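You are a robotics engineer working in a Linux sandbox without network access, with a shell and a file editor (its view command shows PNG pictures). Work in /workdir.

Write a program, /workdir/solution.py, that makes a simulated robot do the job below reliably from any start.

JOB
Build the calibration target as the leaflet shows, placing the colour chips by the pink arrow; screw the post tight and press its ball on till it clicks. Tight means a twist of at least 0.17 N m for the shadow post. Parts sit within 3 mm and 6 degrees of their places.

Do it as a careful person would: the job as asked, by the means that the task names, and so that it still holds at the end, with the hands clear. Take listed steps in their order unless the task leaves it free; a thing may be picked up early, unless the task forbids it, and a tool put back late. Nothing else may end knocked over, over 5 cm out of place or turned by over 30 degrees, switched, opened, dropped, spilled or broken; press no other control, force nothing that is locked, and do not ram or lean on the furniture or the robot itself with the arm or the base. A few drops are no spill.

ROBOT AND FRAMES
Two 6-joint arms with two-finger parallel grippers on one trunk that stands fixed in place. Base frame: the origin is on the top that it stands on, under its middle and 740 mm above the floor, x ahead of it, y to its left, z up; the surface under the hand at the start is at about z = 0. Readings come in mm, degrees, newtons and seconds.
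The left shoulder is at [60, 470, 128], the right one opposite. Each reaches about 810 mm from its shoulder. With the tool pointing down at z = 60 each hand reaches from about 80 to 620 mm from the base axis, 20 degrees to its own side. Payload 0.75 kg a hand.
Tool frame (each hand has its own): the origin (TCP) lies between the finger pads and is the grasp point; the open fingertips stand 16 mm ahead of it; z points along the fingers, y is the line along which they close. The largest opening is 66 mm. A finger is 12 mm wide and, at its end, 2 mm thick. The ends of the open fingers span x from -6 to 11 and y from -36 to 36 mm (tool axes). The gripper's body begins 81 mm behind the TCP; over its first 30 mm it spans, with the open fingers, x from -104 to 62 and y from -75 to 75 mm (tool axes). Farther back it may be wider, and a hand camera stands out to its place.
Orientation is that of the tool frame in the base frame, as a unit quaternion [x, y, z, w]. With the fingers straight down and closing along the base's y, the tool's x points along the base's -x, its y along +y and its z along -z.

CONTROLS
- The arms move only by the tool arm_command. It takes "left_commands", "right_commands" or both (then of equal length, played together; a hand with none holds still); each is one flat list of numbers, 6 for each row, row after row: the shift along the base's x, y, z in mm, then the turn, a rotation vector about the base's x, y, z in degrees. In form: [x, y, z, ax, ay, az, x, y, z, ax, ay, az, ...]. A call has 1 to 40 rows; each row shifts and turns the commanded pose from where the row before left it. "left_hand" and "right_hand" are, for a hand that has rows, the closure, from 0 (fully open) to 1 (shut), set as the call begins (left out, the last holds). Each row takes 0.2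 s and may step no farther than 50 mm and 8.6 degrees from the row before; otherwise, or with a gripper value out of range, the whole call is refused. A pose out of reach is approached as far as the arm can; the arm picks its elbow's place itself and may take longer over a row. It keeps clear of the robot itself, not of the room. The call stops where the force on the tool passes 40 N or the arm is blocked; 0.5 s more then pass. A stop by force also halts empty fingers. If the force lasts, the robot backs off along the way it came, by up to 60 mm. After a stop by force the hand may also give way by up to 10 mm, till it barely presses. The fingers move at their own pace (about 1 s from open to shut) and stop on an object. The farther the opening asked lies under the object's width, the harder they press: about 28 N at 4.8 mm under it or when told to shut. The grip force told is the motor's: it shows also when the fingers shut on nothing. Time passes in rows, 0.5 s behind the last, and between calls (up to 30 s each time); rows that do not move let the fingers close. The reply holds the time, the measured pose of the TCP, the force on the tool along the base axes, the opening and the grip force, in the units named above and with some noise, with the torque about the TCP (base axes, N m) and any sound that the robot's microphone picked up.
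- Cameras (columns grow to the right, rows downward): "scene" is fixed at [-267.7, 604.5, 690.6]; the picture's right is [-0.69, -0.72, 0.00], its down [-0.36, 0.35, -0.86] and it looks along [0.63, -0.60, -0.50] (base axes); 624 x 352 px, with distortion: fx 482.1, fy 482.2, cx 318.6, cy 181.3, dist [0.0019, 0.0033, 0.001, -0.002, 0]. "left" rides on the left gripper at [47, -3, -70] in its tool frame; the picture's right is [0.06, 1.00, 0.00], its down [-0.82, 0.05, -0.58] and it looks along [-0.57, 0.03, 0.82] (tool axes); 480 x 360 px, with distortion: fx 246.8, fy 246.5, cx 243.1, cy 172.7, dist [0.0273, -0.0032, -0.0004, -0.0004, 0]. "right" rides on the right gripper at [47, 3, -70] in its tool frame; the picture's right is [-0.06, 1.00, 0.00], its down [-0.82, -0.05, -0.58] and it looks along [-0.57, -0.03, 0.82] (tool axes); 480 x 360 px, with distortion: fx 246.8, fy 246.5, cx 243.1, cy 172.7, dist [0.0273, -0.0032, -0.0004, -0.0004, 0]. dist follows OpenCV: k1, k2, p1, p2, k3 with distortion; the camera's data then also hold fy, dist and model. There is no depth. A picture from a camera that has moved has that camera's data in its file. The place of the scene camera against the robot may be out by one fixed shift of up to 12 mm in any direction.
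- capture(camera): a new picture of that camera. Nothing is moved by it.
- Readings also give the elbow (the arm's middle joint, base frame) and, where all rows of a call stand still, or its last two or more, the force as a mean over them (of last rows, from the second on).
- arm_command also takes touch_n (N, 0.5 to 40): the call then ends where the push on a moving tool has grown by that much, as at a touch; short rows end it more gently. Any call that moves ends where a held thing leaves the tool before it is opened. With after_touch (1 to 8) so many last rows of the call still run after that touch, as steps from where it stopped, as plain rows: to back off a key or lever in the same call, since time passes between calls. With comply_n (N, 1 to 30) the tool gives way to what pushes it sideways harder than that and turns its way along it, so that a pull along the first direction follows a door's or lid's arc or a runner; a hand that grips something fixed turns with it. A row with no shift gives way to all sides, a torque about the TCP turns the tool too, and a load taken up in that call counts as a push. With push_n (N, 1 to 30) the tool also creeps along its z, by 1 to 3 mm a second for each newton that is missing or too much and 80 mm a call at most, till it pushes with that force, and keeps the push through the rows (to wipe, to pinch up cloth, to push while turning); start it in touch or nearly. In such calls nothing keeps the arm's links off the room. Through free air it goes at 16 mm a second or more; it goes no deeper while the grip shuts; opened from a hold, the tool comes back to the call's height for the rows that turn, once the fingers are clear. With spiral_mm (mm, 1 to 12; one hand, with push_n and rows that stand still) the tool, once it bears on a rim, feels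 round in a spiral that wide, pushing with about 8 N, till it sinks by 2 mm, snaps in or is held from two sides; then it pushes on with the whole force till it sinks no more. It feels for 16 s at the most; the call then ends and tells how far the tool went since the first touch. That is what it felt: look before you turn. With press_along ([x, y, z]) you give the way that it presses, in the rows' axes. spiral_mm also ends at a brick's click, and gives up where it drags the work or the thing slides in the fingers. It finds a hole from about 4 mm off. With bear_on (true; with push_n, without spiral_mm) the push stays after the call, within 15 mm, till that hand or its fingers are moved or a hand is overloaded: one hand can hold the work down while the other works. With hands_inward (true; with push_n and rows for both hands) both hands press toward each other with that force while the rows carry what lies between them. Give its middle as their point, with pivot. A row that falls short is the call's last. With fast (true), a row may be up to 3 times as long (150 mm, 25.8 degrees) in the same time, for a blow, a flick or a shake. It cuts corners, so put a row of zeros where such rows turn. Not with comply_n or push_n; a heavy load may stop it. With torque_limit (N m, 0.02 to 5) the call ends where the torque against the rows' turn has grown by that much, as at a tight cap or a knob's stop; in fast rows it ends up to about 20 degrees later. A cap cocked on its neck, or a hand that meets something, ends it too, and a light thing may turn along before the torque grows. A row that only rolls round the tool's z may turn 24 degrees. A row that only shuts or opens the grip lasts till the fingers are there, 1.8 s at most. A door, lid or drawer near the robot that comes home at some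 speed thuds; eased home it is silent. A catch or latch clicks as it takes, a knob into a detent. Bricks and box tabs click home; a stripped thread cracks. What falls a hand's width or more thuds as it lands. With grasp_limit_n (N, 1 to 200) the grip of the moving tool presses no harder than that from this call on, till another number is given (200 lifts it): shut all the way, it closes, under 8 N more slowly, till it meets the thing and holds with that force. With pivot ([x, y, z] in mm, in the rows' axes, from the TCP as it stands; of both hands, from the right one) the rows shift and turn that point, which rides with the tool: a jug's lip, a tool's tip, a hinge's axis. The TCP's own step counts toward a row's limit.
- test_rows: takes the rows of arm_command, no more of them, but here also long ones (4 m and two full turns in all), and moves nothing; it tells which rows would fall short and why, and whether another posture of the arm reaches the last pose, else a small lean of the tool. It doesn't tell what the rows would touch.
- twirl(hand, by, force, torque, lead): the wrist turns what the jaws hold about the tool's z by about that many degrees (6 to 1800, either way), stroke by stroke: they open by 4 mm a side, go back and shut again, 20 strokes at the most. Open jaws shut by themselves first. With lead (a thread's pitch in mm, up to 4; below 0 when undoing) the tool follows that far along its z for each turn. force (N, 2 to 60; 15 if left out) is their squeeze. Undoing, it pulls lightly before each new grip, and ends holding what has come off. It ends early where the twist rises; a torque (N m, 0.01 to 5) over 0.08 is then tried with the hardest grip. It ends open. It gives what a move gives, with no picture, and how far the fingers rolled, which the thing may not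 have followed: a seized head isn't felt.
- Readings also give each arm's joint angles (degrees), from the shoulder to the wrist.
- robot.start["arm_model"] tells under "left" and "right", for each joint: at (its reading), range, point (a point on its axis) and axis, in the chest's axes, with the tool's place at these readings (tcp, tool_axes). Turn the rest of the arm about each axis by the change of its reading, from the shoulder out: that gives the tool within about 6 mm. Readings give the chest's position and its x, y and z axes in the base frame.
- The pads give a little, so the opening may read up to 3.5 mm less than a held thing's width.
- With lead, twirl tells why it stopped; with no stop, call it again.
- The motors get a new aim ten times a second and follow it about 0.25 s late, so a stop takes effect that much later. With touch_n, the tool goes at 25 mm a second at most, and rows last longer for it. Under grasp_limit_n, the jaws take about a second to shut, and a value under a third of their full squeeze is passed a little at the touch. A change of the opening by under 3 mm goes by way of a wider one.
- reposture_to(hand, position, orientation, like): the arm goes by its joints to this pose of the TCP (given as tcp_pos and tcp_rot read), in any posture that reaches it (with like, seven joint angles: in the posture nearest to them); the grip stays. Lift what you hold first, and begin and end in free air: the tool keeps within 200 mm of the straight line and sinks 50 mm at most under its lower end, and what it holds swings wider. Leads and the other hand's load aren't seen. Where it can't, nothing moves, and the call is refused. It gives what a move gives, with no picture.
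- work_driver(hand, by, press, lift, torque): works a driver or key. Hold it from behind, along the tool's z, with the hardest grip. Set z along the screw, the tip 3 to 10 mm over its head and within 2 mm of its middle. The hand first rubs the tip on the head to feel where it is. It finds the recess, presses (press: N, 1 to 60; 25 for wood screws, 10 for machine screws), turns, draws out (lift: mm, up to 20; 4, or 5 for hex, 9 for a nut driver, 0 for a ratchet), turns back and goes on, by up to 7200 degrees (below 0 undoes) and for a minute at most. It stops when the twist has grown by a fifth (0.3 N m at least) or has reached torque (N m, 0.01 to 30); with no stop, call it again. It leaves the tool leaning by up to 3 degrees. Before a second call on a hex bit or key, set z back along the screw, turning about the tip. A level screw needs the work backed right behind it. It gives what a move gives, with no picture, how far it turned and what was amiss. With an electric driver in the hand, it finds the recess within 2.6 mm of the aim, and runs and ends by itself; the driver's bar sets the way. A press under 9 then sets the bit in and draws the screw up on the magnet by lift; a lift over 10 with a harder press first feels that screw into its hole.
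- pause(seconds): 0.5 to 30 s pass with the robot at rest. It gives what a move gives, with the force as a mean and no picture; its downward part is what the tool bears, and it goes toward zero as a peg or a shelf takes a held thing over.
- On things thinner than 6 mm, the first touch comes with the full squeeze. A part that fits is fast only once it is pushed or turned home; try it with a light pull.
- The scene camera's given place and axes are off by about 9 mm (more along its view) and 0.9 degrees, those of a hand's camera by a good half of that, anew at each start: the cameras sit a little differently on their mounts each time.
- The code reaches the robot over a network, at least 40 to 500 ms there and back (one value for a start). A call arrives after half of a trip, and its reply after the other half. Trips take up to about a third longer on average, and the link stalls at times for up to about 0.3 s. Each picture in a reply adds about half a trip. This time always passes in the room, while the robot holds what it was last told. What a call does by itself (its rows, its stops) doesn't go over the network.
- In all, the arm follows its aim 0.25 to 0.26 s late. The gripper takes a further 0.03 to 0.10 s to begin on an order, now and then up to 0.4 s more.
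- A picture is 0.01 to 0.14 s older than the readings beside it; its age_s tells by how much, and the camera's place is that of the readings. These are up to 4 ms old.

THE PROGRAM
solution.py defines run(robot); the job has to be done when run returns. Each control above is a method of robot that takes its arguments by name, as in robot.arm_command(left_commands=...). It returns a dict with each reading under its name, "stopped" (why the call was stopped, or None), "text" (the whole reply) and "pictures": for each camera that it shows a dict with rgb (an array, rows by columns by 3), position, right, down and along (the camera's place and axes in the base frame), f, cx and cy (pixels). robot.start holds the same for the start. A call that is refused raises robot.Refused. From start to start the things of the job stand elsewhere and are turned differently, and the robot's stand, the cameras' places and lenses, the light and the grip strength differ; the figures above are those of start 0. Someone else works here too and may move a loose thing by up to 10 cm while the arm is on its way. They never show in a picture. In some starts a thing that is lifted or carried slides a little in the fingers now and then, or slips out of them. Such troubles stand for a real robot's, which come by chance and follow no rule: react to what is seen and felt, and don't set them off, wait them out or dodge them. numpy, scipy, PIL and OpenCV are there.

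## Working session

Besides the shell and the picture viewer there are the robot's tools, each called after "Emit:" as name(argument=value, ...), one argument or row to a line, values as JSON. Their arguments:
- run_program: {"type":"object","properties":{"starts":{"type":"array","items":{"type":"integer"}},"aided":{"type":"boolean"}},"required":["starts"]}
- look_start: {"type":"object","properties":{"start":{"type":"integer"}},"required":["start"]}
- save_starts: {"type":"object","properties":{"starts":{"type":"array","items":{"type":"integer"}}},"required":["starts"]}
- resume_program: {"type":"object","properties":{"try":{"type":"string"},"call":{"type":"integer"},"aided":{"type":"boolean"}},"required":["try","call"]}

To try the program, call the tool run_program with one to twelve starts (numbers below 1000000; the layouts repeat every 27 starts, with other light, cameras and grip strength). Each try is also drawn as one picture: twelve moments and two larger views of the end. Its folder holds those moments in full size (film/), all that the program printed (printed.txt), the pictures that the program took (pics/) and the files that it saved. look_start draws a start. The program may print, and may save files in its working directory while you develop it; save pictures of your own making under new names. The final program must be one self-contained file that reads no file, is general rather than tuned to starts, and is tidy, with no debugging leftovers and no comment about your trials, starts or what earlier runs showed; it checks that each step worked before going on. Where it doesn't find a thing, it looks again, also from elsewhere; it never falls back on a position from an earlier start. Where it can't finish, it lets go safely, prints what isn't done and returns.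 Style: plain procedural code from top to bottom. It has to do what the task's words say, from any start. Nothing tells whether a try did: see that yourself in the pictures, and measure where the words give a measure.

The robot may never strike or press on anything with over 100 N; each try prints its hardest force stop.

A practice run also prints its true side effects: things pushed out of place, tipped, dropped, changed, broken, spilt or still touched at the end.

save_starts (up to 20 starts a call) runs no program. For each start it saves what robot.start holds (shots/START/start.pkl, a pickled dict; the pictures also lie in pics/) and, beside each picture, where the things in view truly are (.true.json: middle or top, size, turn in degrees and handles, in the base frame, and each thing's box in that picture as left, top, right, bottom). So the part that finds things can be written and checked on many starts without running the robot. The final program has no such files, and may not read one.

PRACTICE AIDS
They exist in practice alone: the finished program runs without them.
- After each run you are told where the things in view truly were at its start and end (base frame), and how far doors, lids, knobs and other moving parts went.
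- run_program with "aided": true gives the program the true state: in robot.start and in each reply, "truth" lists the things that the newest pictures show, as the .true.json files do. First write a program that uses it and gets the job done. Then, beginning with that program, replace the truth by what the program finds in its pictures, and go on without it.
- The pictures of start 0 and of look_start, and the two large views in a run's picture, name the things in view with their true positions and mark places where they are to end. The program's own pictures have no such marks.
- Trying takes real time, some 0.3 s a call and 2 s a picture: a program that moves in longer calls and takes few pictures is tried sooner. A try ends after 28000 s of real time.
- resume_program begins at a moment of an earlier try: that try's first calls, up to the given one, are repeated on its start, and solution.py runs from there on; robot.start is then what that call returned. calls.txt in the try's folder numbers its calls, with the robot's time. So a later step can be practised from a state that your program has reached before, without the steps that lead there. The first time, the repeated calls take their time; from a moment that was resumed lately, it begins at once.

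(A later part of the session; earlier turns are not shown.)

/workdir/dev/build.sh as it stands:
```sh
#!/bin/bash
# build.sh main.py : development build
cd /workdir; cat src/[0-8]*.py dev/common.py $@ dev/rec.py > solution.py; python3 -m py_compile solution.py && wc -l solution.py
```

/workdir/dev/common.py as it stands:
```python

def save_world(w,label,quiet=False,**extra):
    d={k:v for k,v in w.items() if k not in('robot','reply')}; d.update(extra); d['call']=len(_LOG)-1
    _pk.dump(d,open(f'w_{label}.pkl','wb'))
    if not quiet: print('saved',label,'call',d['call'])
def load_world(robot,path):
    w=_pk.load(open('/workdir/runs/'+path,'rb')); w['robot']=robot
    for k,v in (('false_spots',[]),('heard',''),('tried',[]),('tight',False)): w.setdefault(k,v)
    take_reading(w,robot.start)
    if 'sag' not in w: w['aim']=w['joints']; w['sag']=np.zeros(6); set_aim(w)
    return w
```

```bash
cd /workdir; cat src/60_grasp.py src/70_handle.py
```

```text
# ---------------------------------------------------------------- choosing where the hand goes

FINGERTIP = 16.0
APPROACH = 45.0
TIGHTEST = -2.0
GRIP_REACH = {"ring": 3.5, "chip": 1.2, "post": 3.0, "ball": 5.0}
FITTING_PITCH = {"ring": 16, "chip": 16, "post": 5, "ball": 9}
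RIGHTING_TILT = {"ring": 24, "chip": 32, "post": 16, "ball": 24}
FLIP = pose(turn([180, 0, 0]))


def hand_points(gap):
    """Points that span the hand in the tool frame: fingers, body, bracket, camera and wrist."""
    blade = [((min(-6, -1.1 - 0.36 * back), 9 + 0.2 * back, 4), (0, 2.5 + 0.43 * back, 2 + (back > 10)),
              (FINGERTIP - back, 0, 1)) for back in (0, 4, 9, 15, 22, 30, 39, 48, 58, 69)]
    root = [((-22, 25, 4), (5, 40, 4), (-65, -50, 2))]
    body = [((-35, 35, 4), (-78, 78, 11), (-110, -81, 2)), ((-104, 62, 11), (-30, 30, 5), (-110, -81, 2)),
            ((-130, 60, 6), (-35, 35, 3), (-150, -125, 2)), ((30, 68, 3), (-24, 24, 4), (-85, -58, 2)),
            ((-45, 45, 3), (-45, 45, 3), (-260, -180, 3))]
    finger, rest = (np.vstack([grid(*[np.linspace(*span) for span in block]).reshape(-1, 3) for block in blocks])
                    for blocks in (blade + root, body))
    return np.vstack(on_both_fingers(finger, gap) + [rest])


def carried(tools, points):
    return points @ tools[:, :3, :3].transpose(0, 2, 1) + tools[:, None, :3, 3]


def backed_off(tool, distance):
    return tool @ shift(0, 0, -distance)


def opening(name, spare):
    return min(width_of(name) + spare, MAX_GAP)


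def rate_poses(w, tools, gap, ways=(), least=1.0):
    """A cost for each tool pose with its ways out; infinite where it is out of reach or too tight."""
    tools, cost, points = np.array(tools), np.zeros(len(tools)), hand_points(gap)
    margin = np.clip((FINGERTIP - points[:, 2]) / 8, 0, 6)
    for way in (np.zeros(3), *ways):
        usable = np.isfinite(cost)
        if not usable.any():
            break
        moved = tools.copy()
        moved[:, :3, 3] += way
        joints, room = reach(w, moved[usable])
        spare = clearance(w, carried(moved[usable], points)) - margin
        rating = np.maximum(15 - room, 0) / 15 + np.abs(joints[:, 5]) / 500 + (np.maximum(7 - spare, 0) ** 2).sum(1) / 400
        cost[usable] += np.where((room > 2) & (spare.min(1) > least), rating, np.inf)
    return cost


def rate_grasps(w, tools, gap, least=1.0):
    back = -np.array(tools)[:, :3, 2]
    return rate_poses(w, tools, gap, [back * 20, back * APPROACH, UP * 30], least)


def grip_pose(name, pitch):
    """The tool's pose in a part's frame, closing along its y."""
    axes = hand_down(0, pitch)
    middle = UP * np.mean(POST_SECTIONS[0][1:]) if name == "post" else np.zeros(3)
    depth = GRIP_REACH[kind_of(name)] + (2.5 if kind_of(name) == "chip" and abs(pitch) > FITTING_PITCH["chip"] else 0.0)
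    return pose(axes, middle - axes[:, 2] * (FINGERTIP - depth))


def spins_of(name):
    return [yawed(angle) for angle in range(0, 360, 90 if kind_of(name) == "chip" else 15)]


def symmetries_of(name):
    return spins_of(name) + [FLIP @ spin for spin in spins_of(name) if kind_of(name) in ("chip", "ring")]


def turned_like(name, place, model):
    """The same pose, written with the axes that are nearest to a model's."""
    if name == "ball":
        return pose(model[:3, :3], place[:3, 3])
    place = max((place @ symmetry for symmetry in symmetries_of(name)), key=lambda option: np.trace(inv(model)[:3, :3] @ option[:3, :3]))
    return place if kind_of(name) == "chip" else place @ yawed(to_six(inv(place) @ model)[5])


def grounded(w, name):
    """The world with a part set on the ground, which is known less well than the part's own height."""
    sunk = -ground_distance(w, apply(w["parts"][name], hull_of(name))).min()
    return dict(w, parts={**w["parts"], name: shift(0, 0, np.clip(sunk, -1, 3)) @ w["parts"][name]})


def choose_grasp(w, name, failed):
    """Gives the best grasp as (the part's turn, pitch, gap); one that allows fitting it at once comes first.

    The turn is one of the part's symmetries, or for a chip also a skew that the closing fingers take out.
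    Tool poses like those that have failed are shunned.
    """
    w, best = grounded(w, name), (np.inf, None)
    place = w["parts"][name]
    styles = [(size / 10 + 4 * (size > FITTING_PITCH[kind_of(name)]) + skew ** 2 / 100 + narrowness, size, skew, spare, least)
              for size in np.arange(0, 181, 7.5) for skew in ((0, 10, 19, 28) if kind_of(name) == "chip" else (0,))
              for spare, least, narrowness in ((16, 1, 0), (8, 1, 3), (8, TIGHTEST, 15))]
    for penalty, size, skew, spare, least in sorted(styles):
        if penalty >= best[0]:
            break
        options = [(pose(turn(place[2, :3] * angle)) @ symmetry, pitch) for angle in {skew, -skew}
                   for symmetry in symmetries_of(name) for pitch in {size, -size}]
        tools = np.array([place @ turned @ grip_pose(name, pitch) for turned, pitch in options])
        usable = np.flatnonzero((tools[:, 2, 2] < -0.64) & (np.abs(tools[:, 2, 1]) < 0.45))
        if len(usable):
            cost = rate_grasps(w, tools[usable], opening(name, spare), least) + penalty + 4 * np.abs(tools[usable, 2, 1])
            for tool in failed:
                cost += 3 * (np.abs(tools[usable] - tool) < pose(np.full((3, 3), 0.2), (15, 15, 15)))[:, :3].all((1, 2))
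            if cost.min() < best[0]:
                best = (cost.min(), (*options[usable[cost.argmin()]], opening(name, spare)))
    if best[1] is None:
        raise Mishap(f"there is no way to grasp the {name}")
    return best[1]


def free_spots(w):
    """Open places on the board, within easy reach."""
    points = apply(w["board"], grid(np.arange(-105, 106, 15), np.arange(-235, 236, 15), [0]))
    room = [beyond_plate(apply(inv(w["plate"]), points)), room_distance(w, points + 60 * UP) - 40]
    room.append(norm(points - apply(w["board"], BOARD_PIN), axis=-1) + 10)
    room += [norm(points[..., :2] - place[:2, 3], axis=-1) - width_of(name) / 2 for name, place in w["parts"].items()]
    radius = norm(points[..., :2] - w["arm"]["points"][0, :2], axis=-1)
    distance = norm(points[..., :2] - true_tool(w)[:2, 3], axis=-1)
    score = 200 + np.minimum(np.min(room, axis=0), 80) - 0.2 * np.maximum(np.abs(radius - 370) - 60, 0) - 0.04 * distance
    return [spot for _, spot in peaks(score, points, 3, 60)]


def cradles(w):
    """Places on the table where the board's edge keeps a ball from rolling, with their x toward that edge."""
    return [w["board"] @ yawed(90 * side) @ shift(-half - BALL_RADIUS - 2, along, -BOARD_TOP)
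            for side, (half, length) in enumerate([BOARD_HALF, BOARD_HALF[::-1]] * 2)
            for along in np.arange(30 - length, length - 25, 25)]


def choose_rest(w):
    """Where and how to lay the held part down so that it ends as nearly upright as can be."""
    name = w["held"]
    way_round = yawed(180 * (inv(w["grip"])[0, 2] < 0))
    righting = RIGHTING_TILT[kind_of(name)]
    tilts = [*range(0, righting + 1, 8), *{"post": [83], "ball": range(56, 130, 8)}.get(name, [90])]
    open_spots, best = [yawed(yaw, spot) for spot in free_spots(w) for yaw in range(0, 360, 30)], (np.inf, None)
    for tilt in tilts:
        penalty = tilt / 12 + 8 * (tilt > righting)
        if penalty >= best[0]:
            break
        rolls = name == "ball" and tilt > righting
        axes = turn([0, tilt, 0])
        rests = np.array(cradles(w) if rolls else open_spots) @ pose(axes, UP * resting_height(name, axes)) @ way_round
        cost = penalty + rate_grasps(w, rests @ inv(w["grip"]), opening(name, 12), -1)
        if rolls:
            cost += np.minimum(*[rate_grasps(w, rests @ grip_pose(name, side * (tilt - 30)), opening(name, 12), -1) for side in (1, -1)])
        else:
            cost += np.repeat([0, 0.5, 1], 12)
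        if cost.min() < best[0]:
            best = (cost.min(), rests[cost.argmin()])
    if best[1] is None:
        raise Mishap(f"there is no place to lay the {name} down")
    return best[1]


def travel(w, target, gap=None):
    """Goes to a true pose along the lowest route that is clear; a load is carried slowly."""
    name = w["held"]
    points = hand_points(w["gap"] if gap is None else max(gap, w["gap"]))
    if name:
        points = np.vstack([points, apply(w["grip"], hull_of(name))])
    needed = min(12 if name else 25, clearance(w, carried(np.array([true_tool(w), target]), points)).min() - 3)
    options = []
    for height in range(85 if name else 125, 246, 20):
        path = route(w, target, height, 42 if name is None else 14 if name == "ball" else 26)
        options.append((min(clearance(w, carried(true_tool(w, path), points)).min(), needed), path))
        if options[-1][0] >= needed:
            break
    room, path = max(options, key=lambda option: option[0])
    if room < min(needed, 2):
        raise Mishap("the hand's way is not clear")
    follow(w, path, gap)
    check_hold(w)
    if norm(true_tool(w)[:3, 3] - target[:3, 3]) > 30:
        raise Mishap("the hand did not get to where it was sent")


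# ---------------------------------------------------------------- picking up and laying down

def look_at(w, point, distance, unlike=None):
    """A view of a point from a free pose, if possible along another line than a given one."""
    heading = np.degrees(np.arctan2(-true_tool(w)[0, 1], true_tool(w)[1, 1]))
    angles = grid(np.arange(-180, 180, 30), (-18, 0, 15, 30, 42)).reshape(-1, 2)
    tools = np.array([aimed_at(w, point, distance, heading + yaw, pitch) for yaw, pitch in angles])
    lines = unit(point - (tools @ w["mount"])[:, :3, 3])
    cost = rate_poses(w, tools, MAX_GAP, least=12) + np.abs(angles[:, 0]) / 150 + np.abs(lines[:, 2] + 0.85) * 6
    for line in [] if unlike is None else unlike:
        cost += np.maximum(55 - np.degrees(np.arccos(np.clip(lines @ line, -1, 1))), 0) / 12
    if not np.isfinite(cost.min()):
        raise Mishap("there is no place to look from")
    travel(w, tools[cost.argmin()], None if w["held"] else MAX_GAP)
    return dict(look(w), line=lines[cost.argmin()])


def look_around(w, point, distance, count):
    views = []
    for _ in range(count):
        views.append(look_at(w, point, distance, [view["line"] for view in views]))
    return views


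def locate(w, name):
    """Makes sure where a part lies, searching ever wider for it; gives the close views of it."""
    for _ in range(6):
        if name not in w["parts"]:
            take_stock(w, survey(w))
        if name not in w["parts"]:
            w["false_spots"] = []
            continue
        known = w["parts"][name]
        views = look_around(w, known[:3, 3], 175 + 35 * (name == "post"), 3 if name == "ball" else 1)
        place, share = pose_at(w, views, name, known[:3, 3], known)
        if place is not None and norm(place[:3, 3] - known[:3, 3]) > 4:
            place, share = pose_at(w, views, name, place[:3, 3], place)
        note("locate", name=name, share=share, place=place, known=known)
        if share > SEEN:
            w["parts"][name] = turned_to_hole(views, place, known) if name == "ball" else place
            return views
        del w["parts"][name]
        views += look_around(w, known[:3, 3] * [1, 1, 0], 290, 2)
        place, share = find_part(w, views, name, known[:3, 3], 150)
        note("look_for", name=name, share=share, place=place, known=known)
        if share > SEEN and norm(place[:3, 3] - known[:3, 3]) > 2:
            w["parts"][name] = place
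        else:
            w["false_spots"].append(known[:3, 3])
    raise Mishap(f"the {name} was not found")


def check_hold(w):
    """Notices a part that has left the fingers, and guesses that it lies below them."""
    name = w["held"]
    if name and (w["gap"] < width_of(name) - 7 or "left the tool" in str(w["reply"]["stopped"])):
        place = true_tool(w) @ w["grip"]
        if clearance(w, apply(place, hull_of(name))).min() > 3:
            place = shift(*place[:2, 3], surface(w, place[:3, 3]) + HALF_HEIGHT[kind_of(name)])
        w["held"], w["parts"][name] = None, place
        raise Mishap(f"the {name} slipped out of the fingers")


def pick_up(w, name, views):
    failed = w["tried"]
    for attempt in range(3):
        planned = w["parts"][name]
        symmetry, pitch, gap = choose_grasp(w, name, failed)
        hold = symmetry @ grip_pose(name, pitch)
        w["tried"] = failed + [planned @ hold]
        travel(w, backed_off(planned @ hold, APPROACH), gap)
        views.append(look(w))
        place, share = pose_at(w, views, name, planned[:3, 3], planned)
        here = share > 0 and fit_outline(views[-1:], place, outline_of(name), [0.5] * 6, (2,))[1]
        note("pregrasp", name=name, share=share, here=here, place=place, planned=planned, pitch=pitch, gap=gap)
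        if share < SEEN or here < SEEN:
            raise Mishap(f"the {name} has been moved")
        w["parts"][name] = place = turned_like(name, place, planned)
        change = difference(place, planned)
        if norm(change[:3]) < 2 + 1.5 * attempt and norm(change[3:]) < 6 + 3 * attempt:
            break
    else:
        raise Mishap(f"the {name} does not show clearly")
    tool = place @ hold
    arrive(w, backed_off(tool, 15), tool[:3, 2], [0, 0, 12], 0.9)
    glide(w, true_tool(w) @ shift(0, 0, (inv(true_tool(w)) @ tool)[2, 3]), 4, trust=0)
    miss = (inv(tool) @ true_tool(w))[:3, 3]
    note("descended", name=name, miss=miss)
    if miss[2] < -3.5 or norm(miss[:2]) > 3.5:
        glide(w, backed_off(tool, APPROACH), trust=0)
        raise Mishap(f"the fingers met something on their way to the {name}")
    set_gap(w, 0)
    note("closed", name=name, gap=w["gap"])
    if not -4.5 < w["gap"] - width_of(name) < 1.5:
        let_go(w, gap)
        raise Mishap(f"the fingers did not close on the {name}")
    w.update(held=name, grip=inv(true_tool(w)) @ w["parts"].pop(name) @ symmetry, false_spots=[], tried=[])
    w["grip"][1, 3] = 0
    glide(w, shift(0, 0, 30) @ true_tool(w), 10)
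    check_hold(w)


def measure_grip(w, view):
    """Sees how the held part sits between the fingers, as it may have slid there."""
    name, views = w["held"], [dict(view, camera=w["mount"])]
    outline = outline_of(name)
    starts = []
    for pitch in [0] if name == "ball" else range(-40, 41, 10):
        axes = turn([0, pitch, 0]) @ w["grip"][:3, :3]
        pivot = [0, 0, FINGERTIP - 4]
        points = pivot + turn([0, pitch, 0]) @ (w["grip"][:3, 3] - pivot) + grid(np.arange(-8, 8.1), [0], np.arange(-3, 9.1, 1.5)).reshape(-1, 3)
        match = match_outline(views, outline, axes, points)
        starts.append((match.max(), pose(axes, points[match.argmax()])))
    grip, share, _ = fit_outline(views, w["grip"], outline, [1.5, 1, 0.7, 1.5, 2, 1.5], (5, 3, 2, 2))
    slid, better, _ = fit_outline(views, max(starts, key=lambda start: start[0])[1], outline, [2, 1, 2, 2, 6, 2], (4, 3, 2, 2))
    note("grip", name=name, before=w["grip"], grip=grip, share=share, slid=slid, better=better, joints=view["joints"], gap=view["gap"])
    w["grip"] = slid if better > share + 0.05 else grip
    return max(share, better) > SEEN


def let_go(w, gap):
    set_gap(w, gap)
    w["held"] = None
    glide(w, backed_off(true_tool(w), APPROACH), 10)


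def lay_down(w):
    """Sets the held part on the board, from where it can be taken again with a better grip."""
    name = w["held"]
    measure_grip(w, look(w))
    rest = choose_rest(w)
    travel(w, shift(0, 0, 25) @ rest @ inv(w["grip"]))
    measure_grip(w, look(w))
    arrive(w, shift(0, 0, 4) @ rest @ inv(w["grip"]), -UP, [0, 0, 12], 3)
    glide(w, shift(0, 0, rest[2, 3] - (true_tool(w) @ w["grip"])[2, 3] - 0.7) @ true_tool(w), 1.5, trust=0)
    if name == "ball" and tilt_of(rest) > 45:
        glide(w, shift(*(4 * unit(rest[:3, 2] * [1, 1, 0]))) @ true_tool(w), 1, trust=0)
    check_hold(w)
    w["parts"][name] = true_tool(w) @ w["grip"]
    note("rest", name=name, rest=rest, at=w["parts"][name])
    let_go(w, opening(name, 12))
```

```bash
cd /workdir; cat src/80_fit.py; dev/build.sh
```

```text
# ---------------------------------------------------------------- fitting the parts
#
# Heights are those of a part above its place.

RIMS = {"black ring": (STUD_HEIGHT, 13.0), "grey ring": (13.0,), "white ring": (13.0,), "post": (11.0,), "ball": (7.0,),
        **{name: (FRAME_HEIGHT,) for name in CHIP_POCKETS}}
ASIDES = np.vstack([np.zeros((2, 2)), 0.8 * circle(5)[[0, 2, 4, 1, 3], :2], 1.5 * circle(5)[[0, 2, 4, 1, 3], 1::-1]])
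THREAD_START = 6.0
WRIST_SWING = 150.0


def target_of(w, name):
    """Where a part belongs."""
    if name in CHIP_POCKETS:
        return w["plate"] @ pocket(CHIP_POCKETS[name]) @ shift(0, 0, HALF_HEIGHT["chip"])
    return w["plate"] @ shift(0, 0, {"post": 44.5, "ball": 78.0}.get(name, HALF_HEIGHT["ring"]))


def set_plate(w, plate):
    w["plate"] = plate
    w["parts"].update({name: target_of(w, name) for name in w["placed"]})


def past_parts(w, view):
    """The view without what the fitted parts and the held one hide."""
    bodies = [apply(w["parts"][name], hull_of(name)) for name in w["placed"]]
    return without(view, bodies + ([apply(view["tool"] @ w["grip"], hull_of(w["held"]))] if w["held"] else []))


def follow_plate(w, view):
    """Brings the plate's pose up to date from a view; says whether it is still about there."""
    views = [past_parts(w, view)]
    plate, share, count = fit_outline(views, w["plate"], plate_outline, [2, 2, 1, 0.3, 0.3, 1], (5, 3, 2, 2))
    if share < 0.65:
        plate, share, count = fit_outline(views, w["plate"], plate_outline, [8, 8, 1, 0.3, 0.3, 6], (14, 10, 7, 5, 3, 2, 2))
    note("plate", before=w["plate"], plate=plate, share=share, count=count)
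    if share < 0.55 or count < 15:
        return False
    set_plate(w, plate)
    return True


def seek_plate(w):
    """Finds the plate again from farther off."""
    before = w["plate"]
    views = look_around(w, before[:3, 3], 290, 3)
    for place in [before] + [place for view in views for place in plate_candidates(view)]:
        place = turn_to_arrow(views, fit_outline(views, place, plate_outline, [8, 8, 8, 4, 4, 5], (6, 4, 3, 2))[0])
        if place is not None:
            set_plate(w, place)
            if sum(follow_plate(w, view) for view in views) >= 2:
                return
    set_plate(w, before)


def measure_plate(w, view):
    if not follow_plate(w, view):
        back_away(w)
        seek_plate(w)
        raise Mishap("the plate was not where it had been")


def choose_spin(w):
    """The best way round to bring the held part to its place, or None if its grip won't do."""
    name = w["held"]
    tools = np.array([target_of(w, name) @ spin @ inv(w["grip"]) for spin in spins_of(name)])
    wrist = reach(w, tools)[0][:, 5]
    cost = rate_grasps(w, shift(0, 0, 1.2) @ tools, opening(name, 8), -1.5)
    cost += np.abs(wrist + WRIST_SWING) / 30 if name == "post" else np.abs(wrist - w["joints"][5]) / 400
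    upright = angle_between(w["grip"][:3, 2], -UP) < FITTING_PITCH[kind_of(name)] + 5
    return spins_of(name)[cost.argmin()] if upright and np.isfinite(cost.min()) else None


def tool_over(w, spin, height, aside=(0, 0)):
    """The tool pose that holds the part that high over its place."""
    return target_of(w, w["held"]) @ shift(*aside, height) @ spin @ inv(w["grip"])


def held_height(w):
    return (inv(target_of(w, w["held"])) @ true_tool(w) @ w["grip"])[2, 3]


def sink_to(w, height, step=1.5):
    """Moves the held part along the plate's axis; the soft arm presses it by what it is held back."""
    glide(w, shift(*(w["plate"][:3, 2] * (height - held_height(w)))) @ true_tool(w), step, trust=0)
    note("sunk", name=w["held"], to=height, at=apply(inv(target_of(w, w["held"])) @ true_tool(w) @ w["grip"], -UP * HALF_HEIGHT[kind_of(w["held"])]) + UP * HALF_HEIGHT[kind_of(w["held"])], force=w["reply"]["right_force"])
    check_hold(w)


def take_aim(w):
    """Measures the held part and the plate in one picture."""
    view = look(w)
    if not measure_grip(w, view):
        back_away(w)
        lay_down(w)
        raise Mishap("the held part did not show clearly between the fingers")
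    measure_plate(w, view)


def line_up(w, spin, height, aside):
    """Brings the foot of the held part over the middle of its place."""
    foot = -UP * HALF_HEIGHT[kind_of(w["held"])]
    for _ in range(3):
        arrive(w, tool_over(w, spin, height, aside), -w["plate"][:3, 2], apply(w["grip"], foot), 0.55)
        check_hold(w)
        take_aim(w)
        miss = apply(inv(target_of(w, w["held"])) @ true_tool(w) @ w["grip"], foot)[:2] - aside
        note("line_up", name=w["held"], miss=miss, height=held_height(w))
        if norm(miss) < 0.8:
            break


def slide_home(w):
    """Lowers a ring or a chip past each rim on its way; says whether it got to the bottom."""
    for rim in RIMS[w["held"]]:
        sink_to(w, rim - 3.3, 2)
        if held_height(w) > rim - 1.7:
            return False
    sink_to(w, -1.3, 2)
    return held_height(w) < 3


def start_thread(w):
    """Sets the post on the stud and gives it its first turn; says whether it went on."""
    wrist = w["joints"][5]
    sink_to(w, 8)
    sink_to(w, 4)
    roll_to(w, WRIST_SWING, torque_limit=0.15)
    check_hold(w)
    note("thread", height=held_height(w))
    if held_height(w) < THREAD_START:
        return True
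    sink_to(w, 18, 4)
    roll_to(w, wrist)
    return False


def press_on(w):
    """Presses the ball down the peg, harder and harder; says whether it snapped on."""
    w["heard"] = ""
    sink_to(w, 3.7, 1)
    if held_height(w) > 5.3:
        return False
    for depth in (3, 4, 6, 8, 10):
        sink_to(w, held_height(w) - depth, 1)
        if "snap" in w["heard"] or "click" in w["heard"]:
            sink_to(w, held_height(w) - 2, 1)
            return True
    return False


def insert(w, spin):
    """Brings the held part home; where it lands on a rim, it is lifted and tried again a little aside."""
    name = w["held"]
    seat = {"post": start_thread, "ball": press_on}.get(name, slide_home)
    for aside in ASIDES:
        line_up(w, spin, RIMS[name][0] + 2, aside)
        if seat(w):
            return True
        sink_to(w, RIMS[name][0] + 4, 4)
    return False


def is_at_place(w, name, place, highest):
    """Whether a pose of a part is that of its place, or no higher over it than given."""
    target = target_of(w, name)
    error = to_six(inv(target) @ turned_like(name, place, target))
    return norm(error[:2]) < 2.5 and -2.5 < error[2] < highest and norm(error[3:]) < 5


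def shows_in_place(w, name, view, highest=2.5):
    """Whether the view shows a part at its place, by its outline and, if it has one, its colour."""
    target = target_of(w, name)
    fits = [fit_outline([view], target @ shift(0, 0, height), outline_of(name), [1, 1, 1, 2, 2, 2], (4, 3, 2, 2))
            for height in np.arange(0, highest, 2.5)]
    place, share, _ = max(fits, key=lambda fit: fit[1])
    note("verify", name=name, share=share, error=to_six(inv(target) @ turned_like(name, place, target)))
    if name in HUES:
        top = project(view, apply(target, 5 * circle(8) + UP * HALF_HEIGHT[kind_of(name)] * (name != "ball")))
        if (sample(np.float32(colour_mask(w, view, name)), top) * is_free(view["free"], top)).sum() < 3:
            return False
    return share > SEEN and is_at_place(w, name, place, highest)


def confirm(w, name, highest=2.5):
    """Checks a part that was let go at its place, if need be from other sides as well."""
    for index in range(3):
        view = look_at(w, target_of(w, name)[:3, 3], 175, [view["line"]] if index > 1 else None) if index else look(w)
        measure_plate(w, view)
        if shows_in_place(w, name, view, highest):
            return
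    w["placed"].remove(name)
    raise Mishap(f"the {name} does not sit right")


def bring(w, name):
    """One attempt at bringing a part to its place; it may only lay it down for a better grip."""
    if w["held"] is None:
        views = locate(w, name)
        if name != "ball" and is_at_place(w, name, w["parts"][name], THREAD_START if name == "post" else 2.5):
            w["placed"].append(name)
            return
        pick_up(w, name, views)
    spin = choose_spin(w)
    if spin is not None:
        travel(w, tool_over(w, spin, RIMS[name][0] + 15 if name in ("post", "ball") else 38))
        take_aim(w)
        spin = choose_spin(w)
    if spin is None or not insert(w, spin):
        lay_down(w)
        return
    w["placed"].append(name)
    w["parts"][name] = target_of(w, name)
    let_go(w, opening(name, 8))


# ---------------------------------------------------------------- screwing the post tight

TIGHT = 0.17
KNOB_GAP = 40.0


def round_knob(w, wrist, above=0.0):
    """Joint angles with the fingers beside the fitted post's knob, just clear of the rings."""
    tool = w["plate"] @ pose(hand_down(0), UP * (2 * HALF_HEIGHT["ring"] + 4.5 + FINGERTIP + above))
    return np.r_[reach(w, tool[None])[0][0, :5], wrist]


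def off_knob(w):
    return (inv(true_tool(w, round_knob(w, w["joints"][5]))) @ true_tool(w))[:3, 3]


def grip_knob(w, wrist):
    """Lets go of the knob, turns the wrist to an angle and grips the knob again, well centred."""
    set_gap(w, KNOB_GAP)
    roll_to(w, wrist)
    measure_plate(w, look(w))
    for _ in range(6):
        if norm(off_knob(w)) < 1.3:
            break
        follow(w, [round_knob(w, wrist)], trust=0.5)
    note("knob", off=off_knob(w))
    if norm(off_knob(w)) > 3:
        raise Mishap("the fingers did not get round the post's knob")
    set_gap(w, 0)
    if abs(w["gap"] - width_of("post")) > 3.5:
        raise Mishap("the fingers did not close on the post's knob")


def twist_of(w):
    """The twist against screwing in, the wrist's own friction included."""
    return -true_tool(w)[:3, 2] @ w["reply"]["right_ft_torque"]


def screw_stroke(w):
    """Turns the post on by a swing of the wrist; says whether it has come to its seat."""
    grip_knob(w, -WRIST_SWING)
    for angle in np.linspace(6 - WRIST_SWING, WRIST_SWING, 7):
        stopped = roll_to(w, angle, torque_limit=0.12)["stopped"]
        note("stroke", angle=angle, twist=twist_of(w), off=off_knob(w), stopped=stopped)
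        if w["gap"] < width_of("post") - 4 or norm(off_knob(w)[:2]) > 7:
            raise Mishap("the fingers slipped off the post's knob")
        if stopped or twist_of(w) > 0.2:
            return True
    return False


def creep(w):
    """Turns the wrist on by one degree and reads the twist."""
    aims = np.array([w["aim"], w["aim"] + np.eye(6)[5]])
    w["aim"] = aims[1]
    send(w, rows_between(forward(w["arm"], aims)))
    return twist_of(w)


def wring(w):
    """Turns the post on slowly until it is well tight or the fingers slip; gives the twist reached."""
    set_gap(w, KNOB_GAP)
    roll_to(w, -30)
    roll_to(w, -20)
    friction = np.mean([creep(w) for _ in range(10)])
    grip_knob(w, 0)
    twists, reached = [], 0.0
    while len(twists) < 45 and reached < 1.55 * TIGHT and norm(off_knob(w)[:2]) < 3:
        twists.append(creep(w) - friction)
        reached = max(reached, sum(twists[-4:]) / 4)
    note("wring", friction=friction, twists=np.array(twists), reached=reached, off=off_knob(w))
    return reached


def tighten_post(w):
    """Screws the post down stroke by stroke, then twists it tight."""
    travel(w, true_tool(w, round_knob(w, np.clip(w["joints"][5], -WRIST_SWING, WRIST_SWING), 60)), KNOB_GAP)
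    glide(w, true_tool(w, round_knob(w, w["joints"][5], 8)))
    twists = []
    for _ in range(12):
        if screw_stroke(w):
            twists.append(wring(w))
            if max(twists) > TIGHT * (1.25 if len(twists) < 3 else 1.05):
                break
    else:
        raise Mishap("the post does not get tight")
    let_go(w, KNOB_GAP)
    w["tight"] = True
1834 solution.py
```

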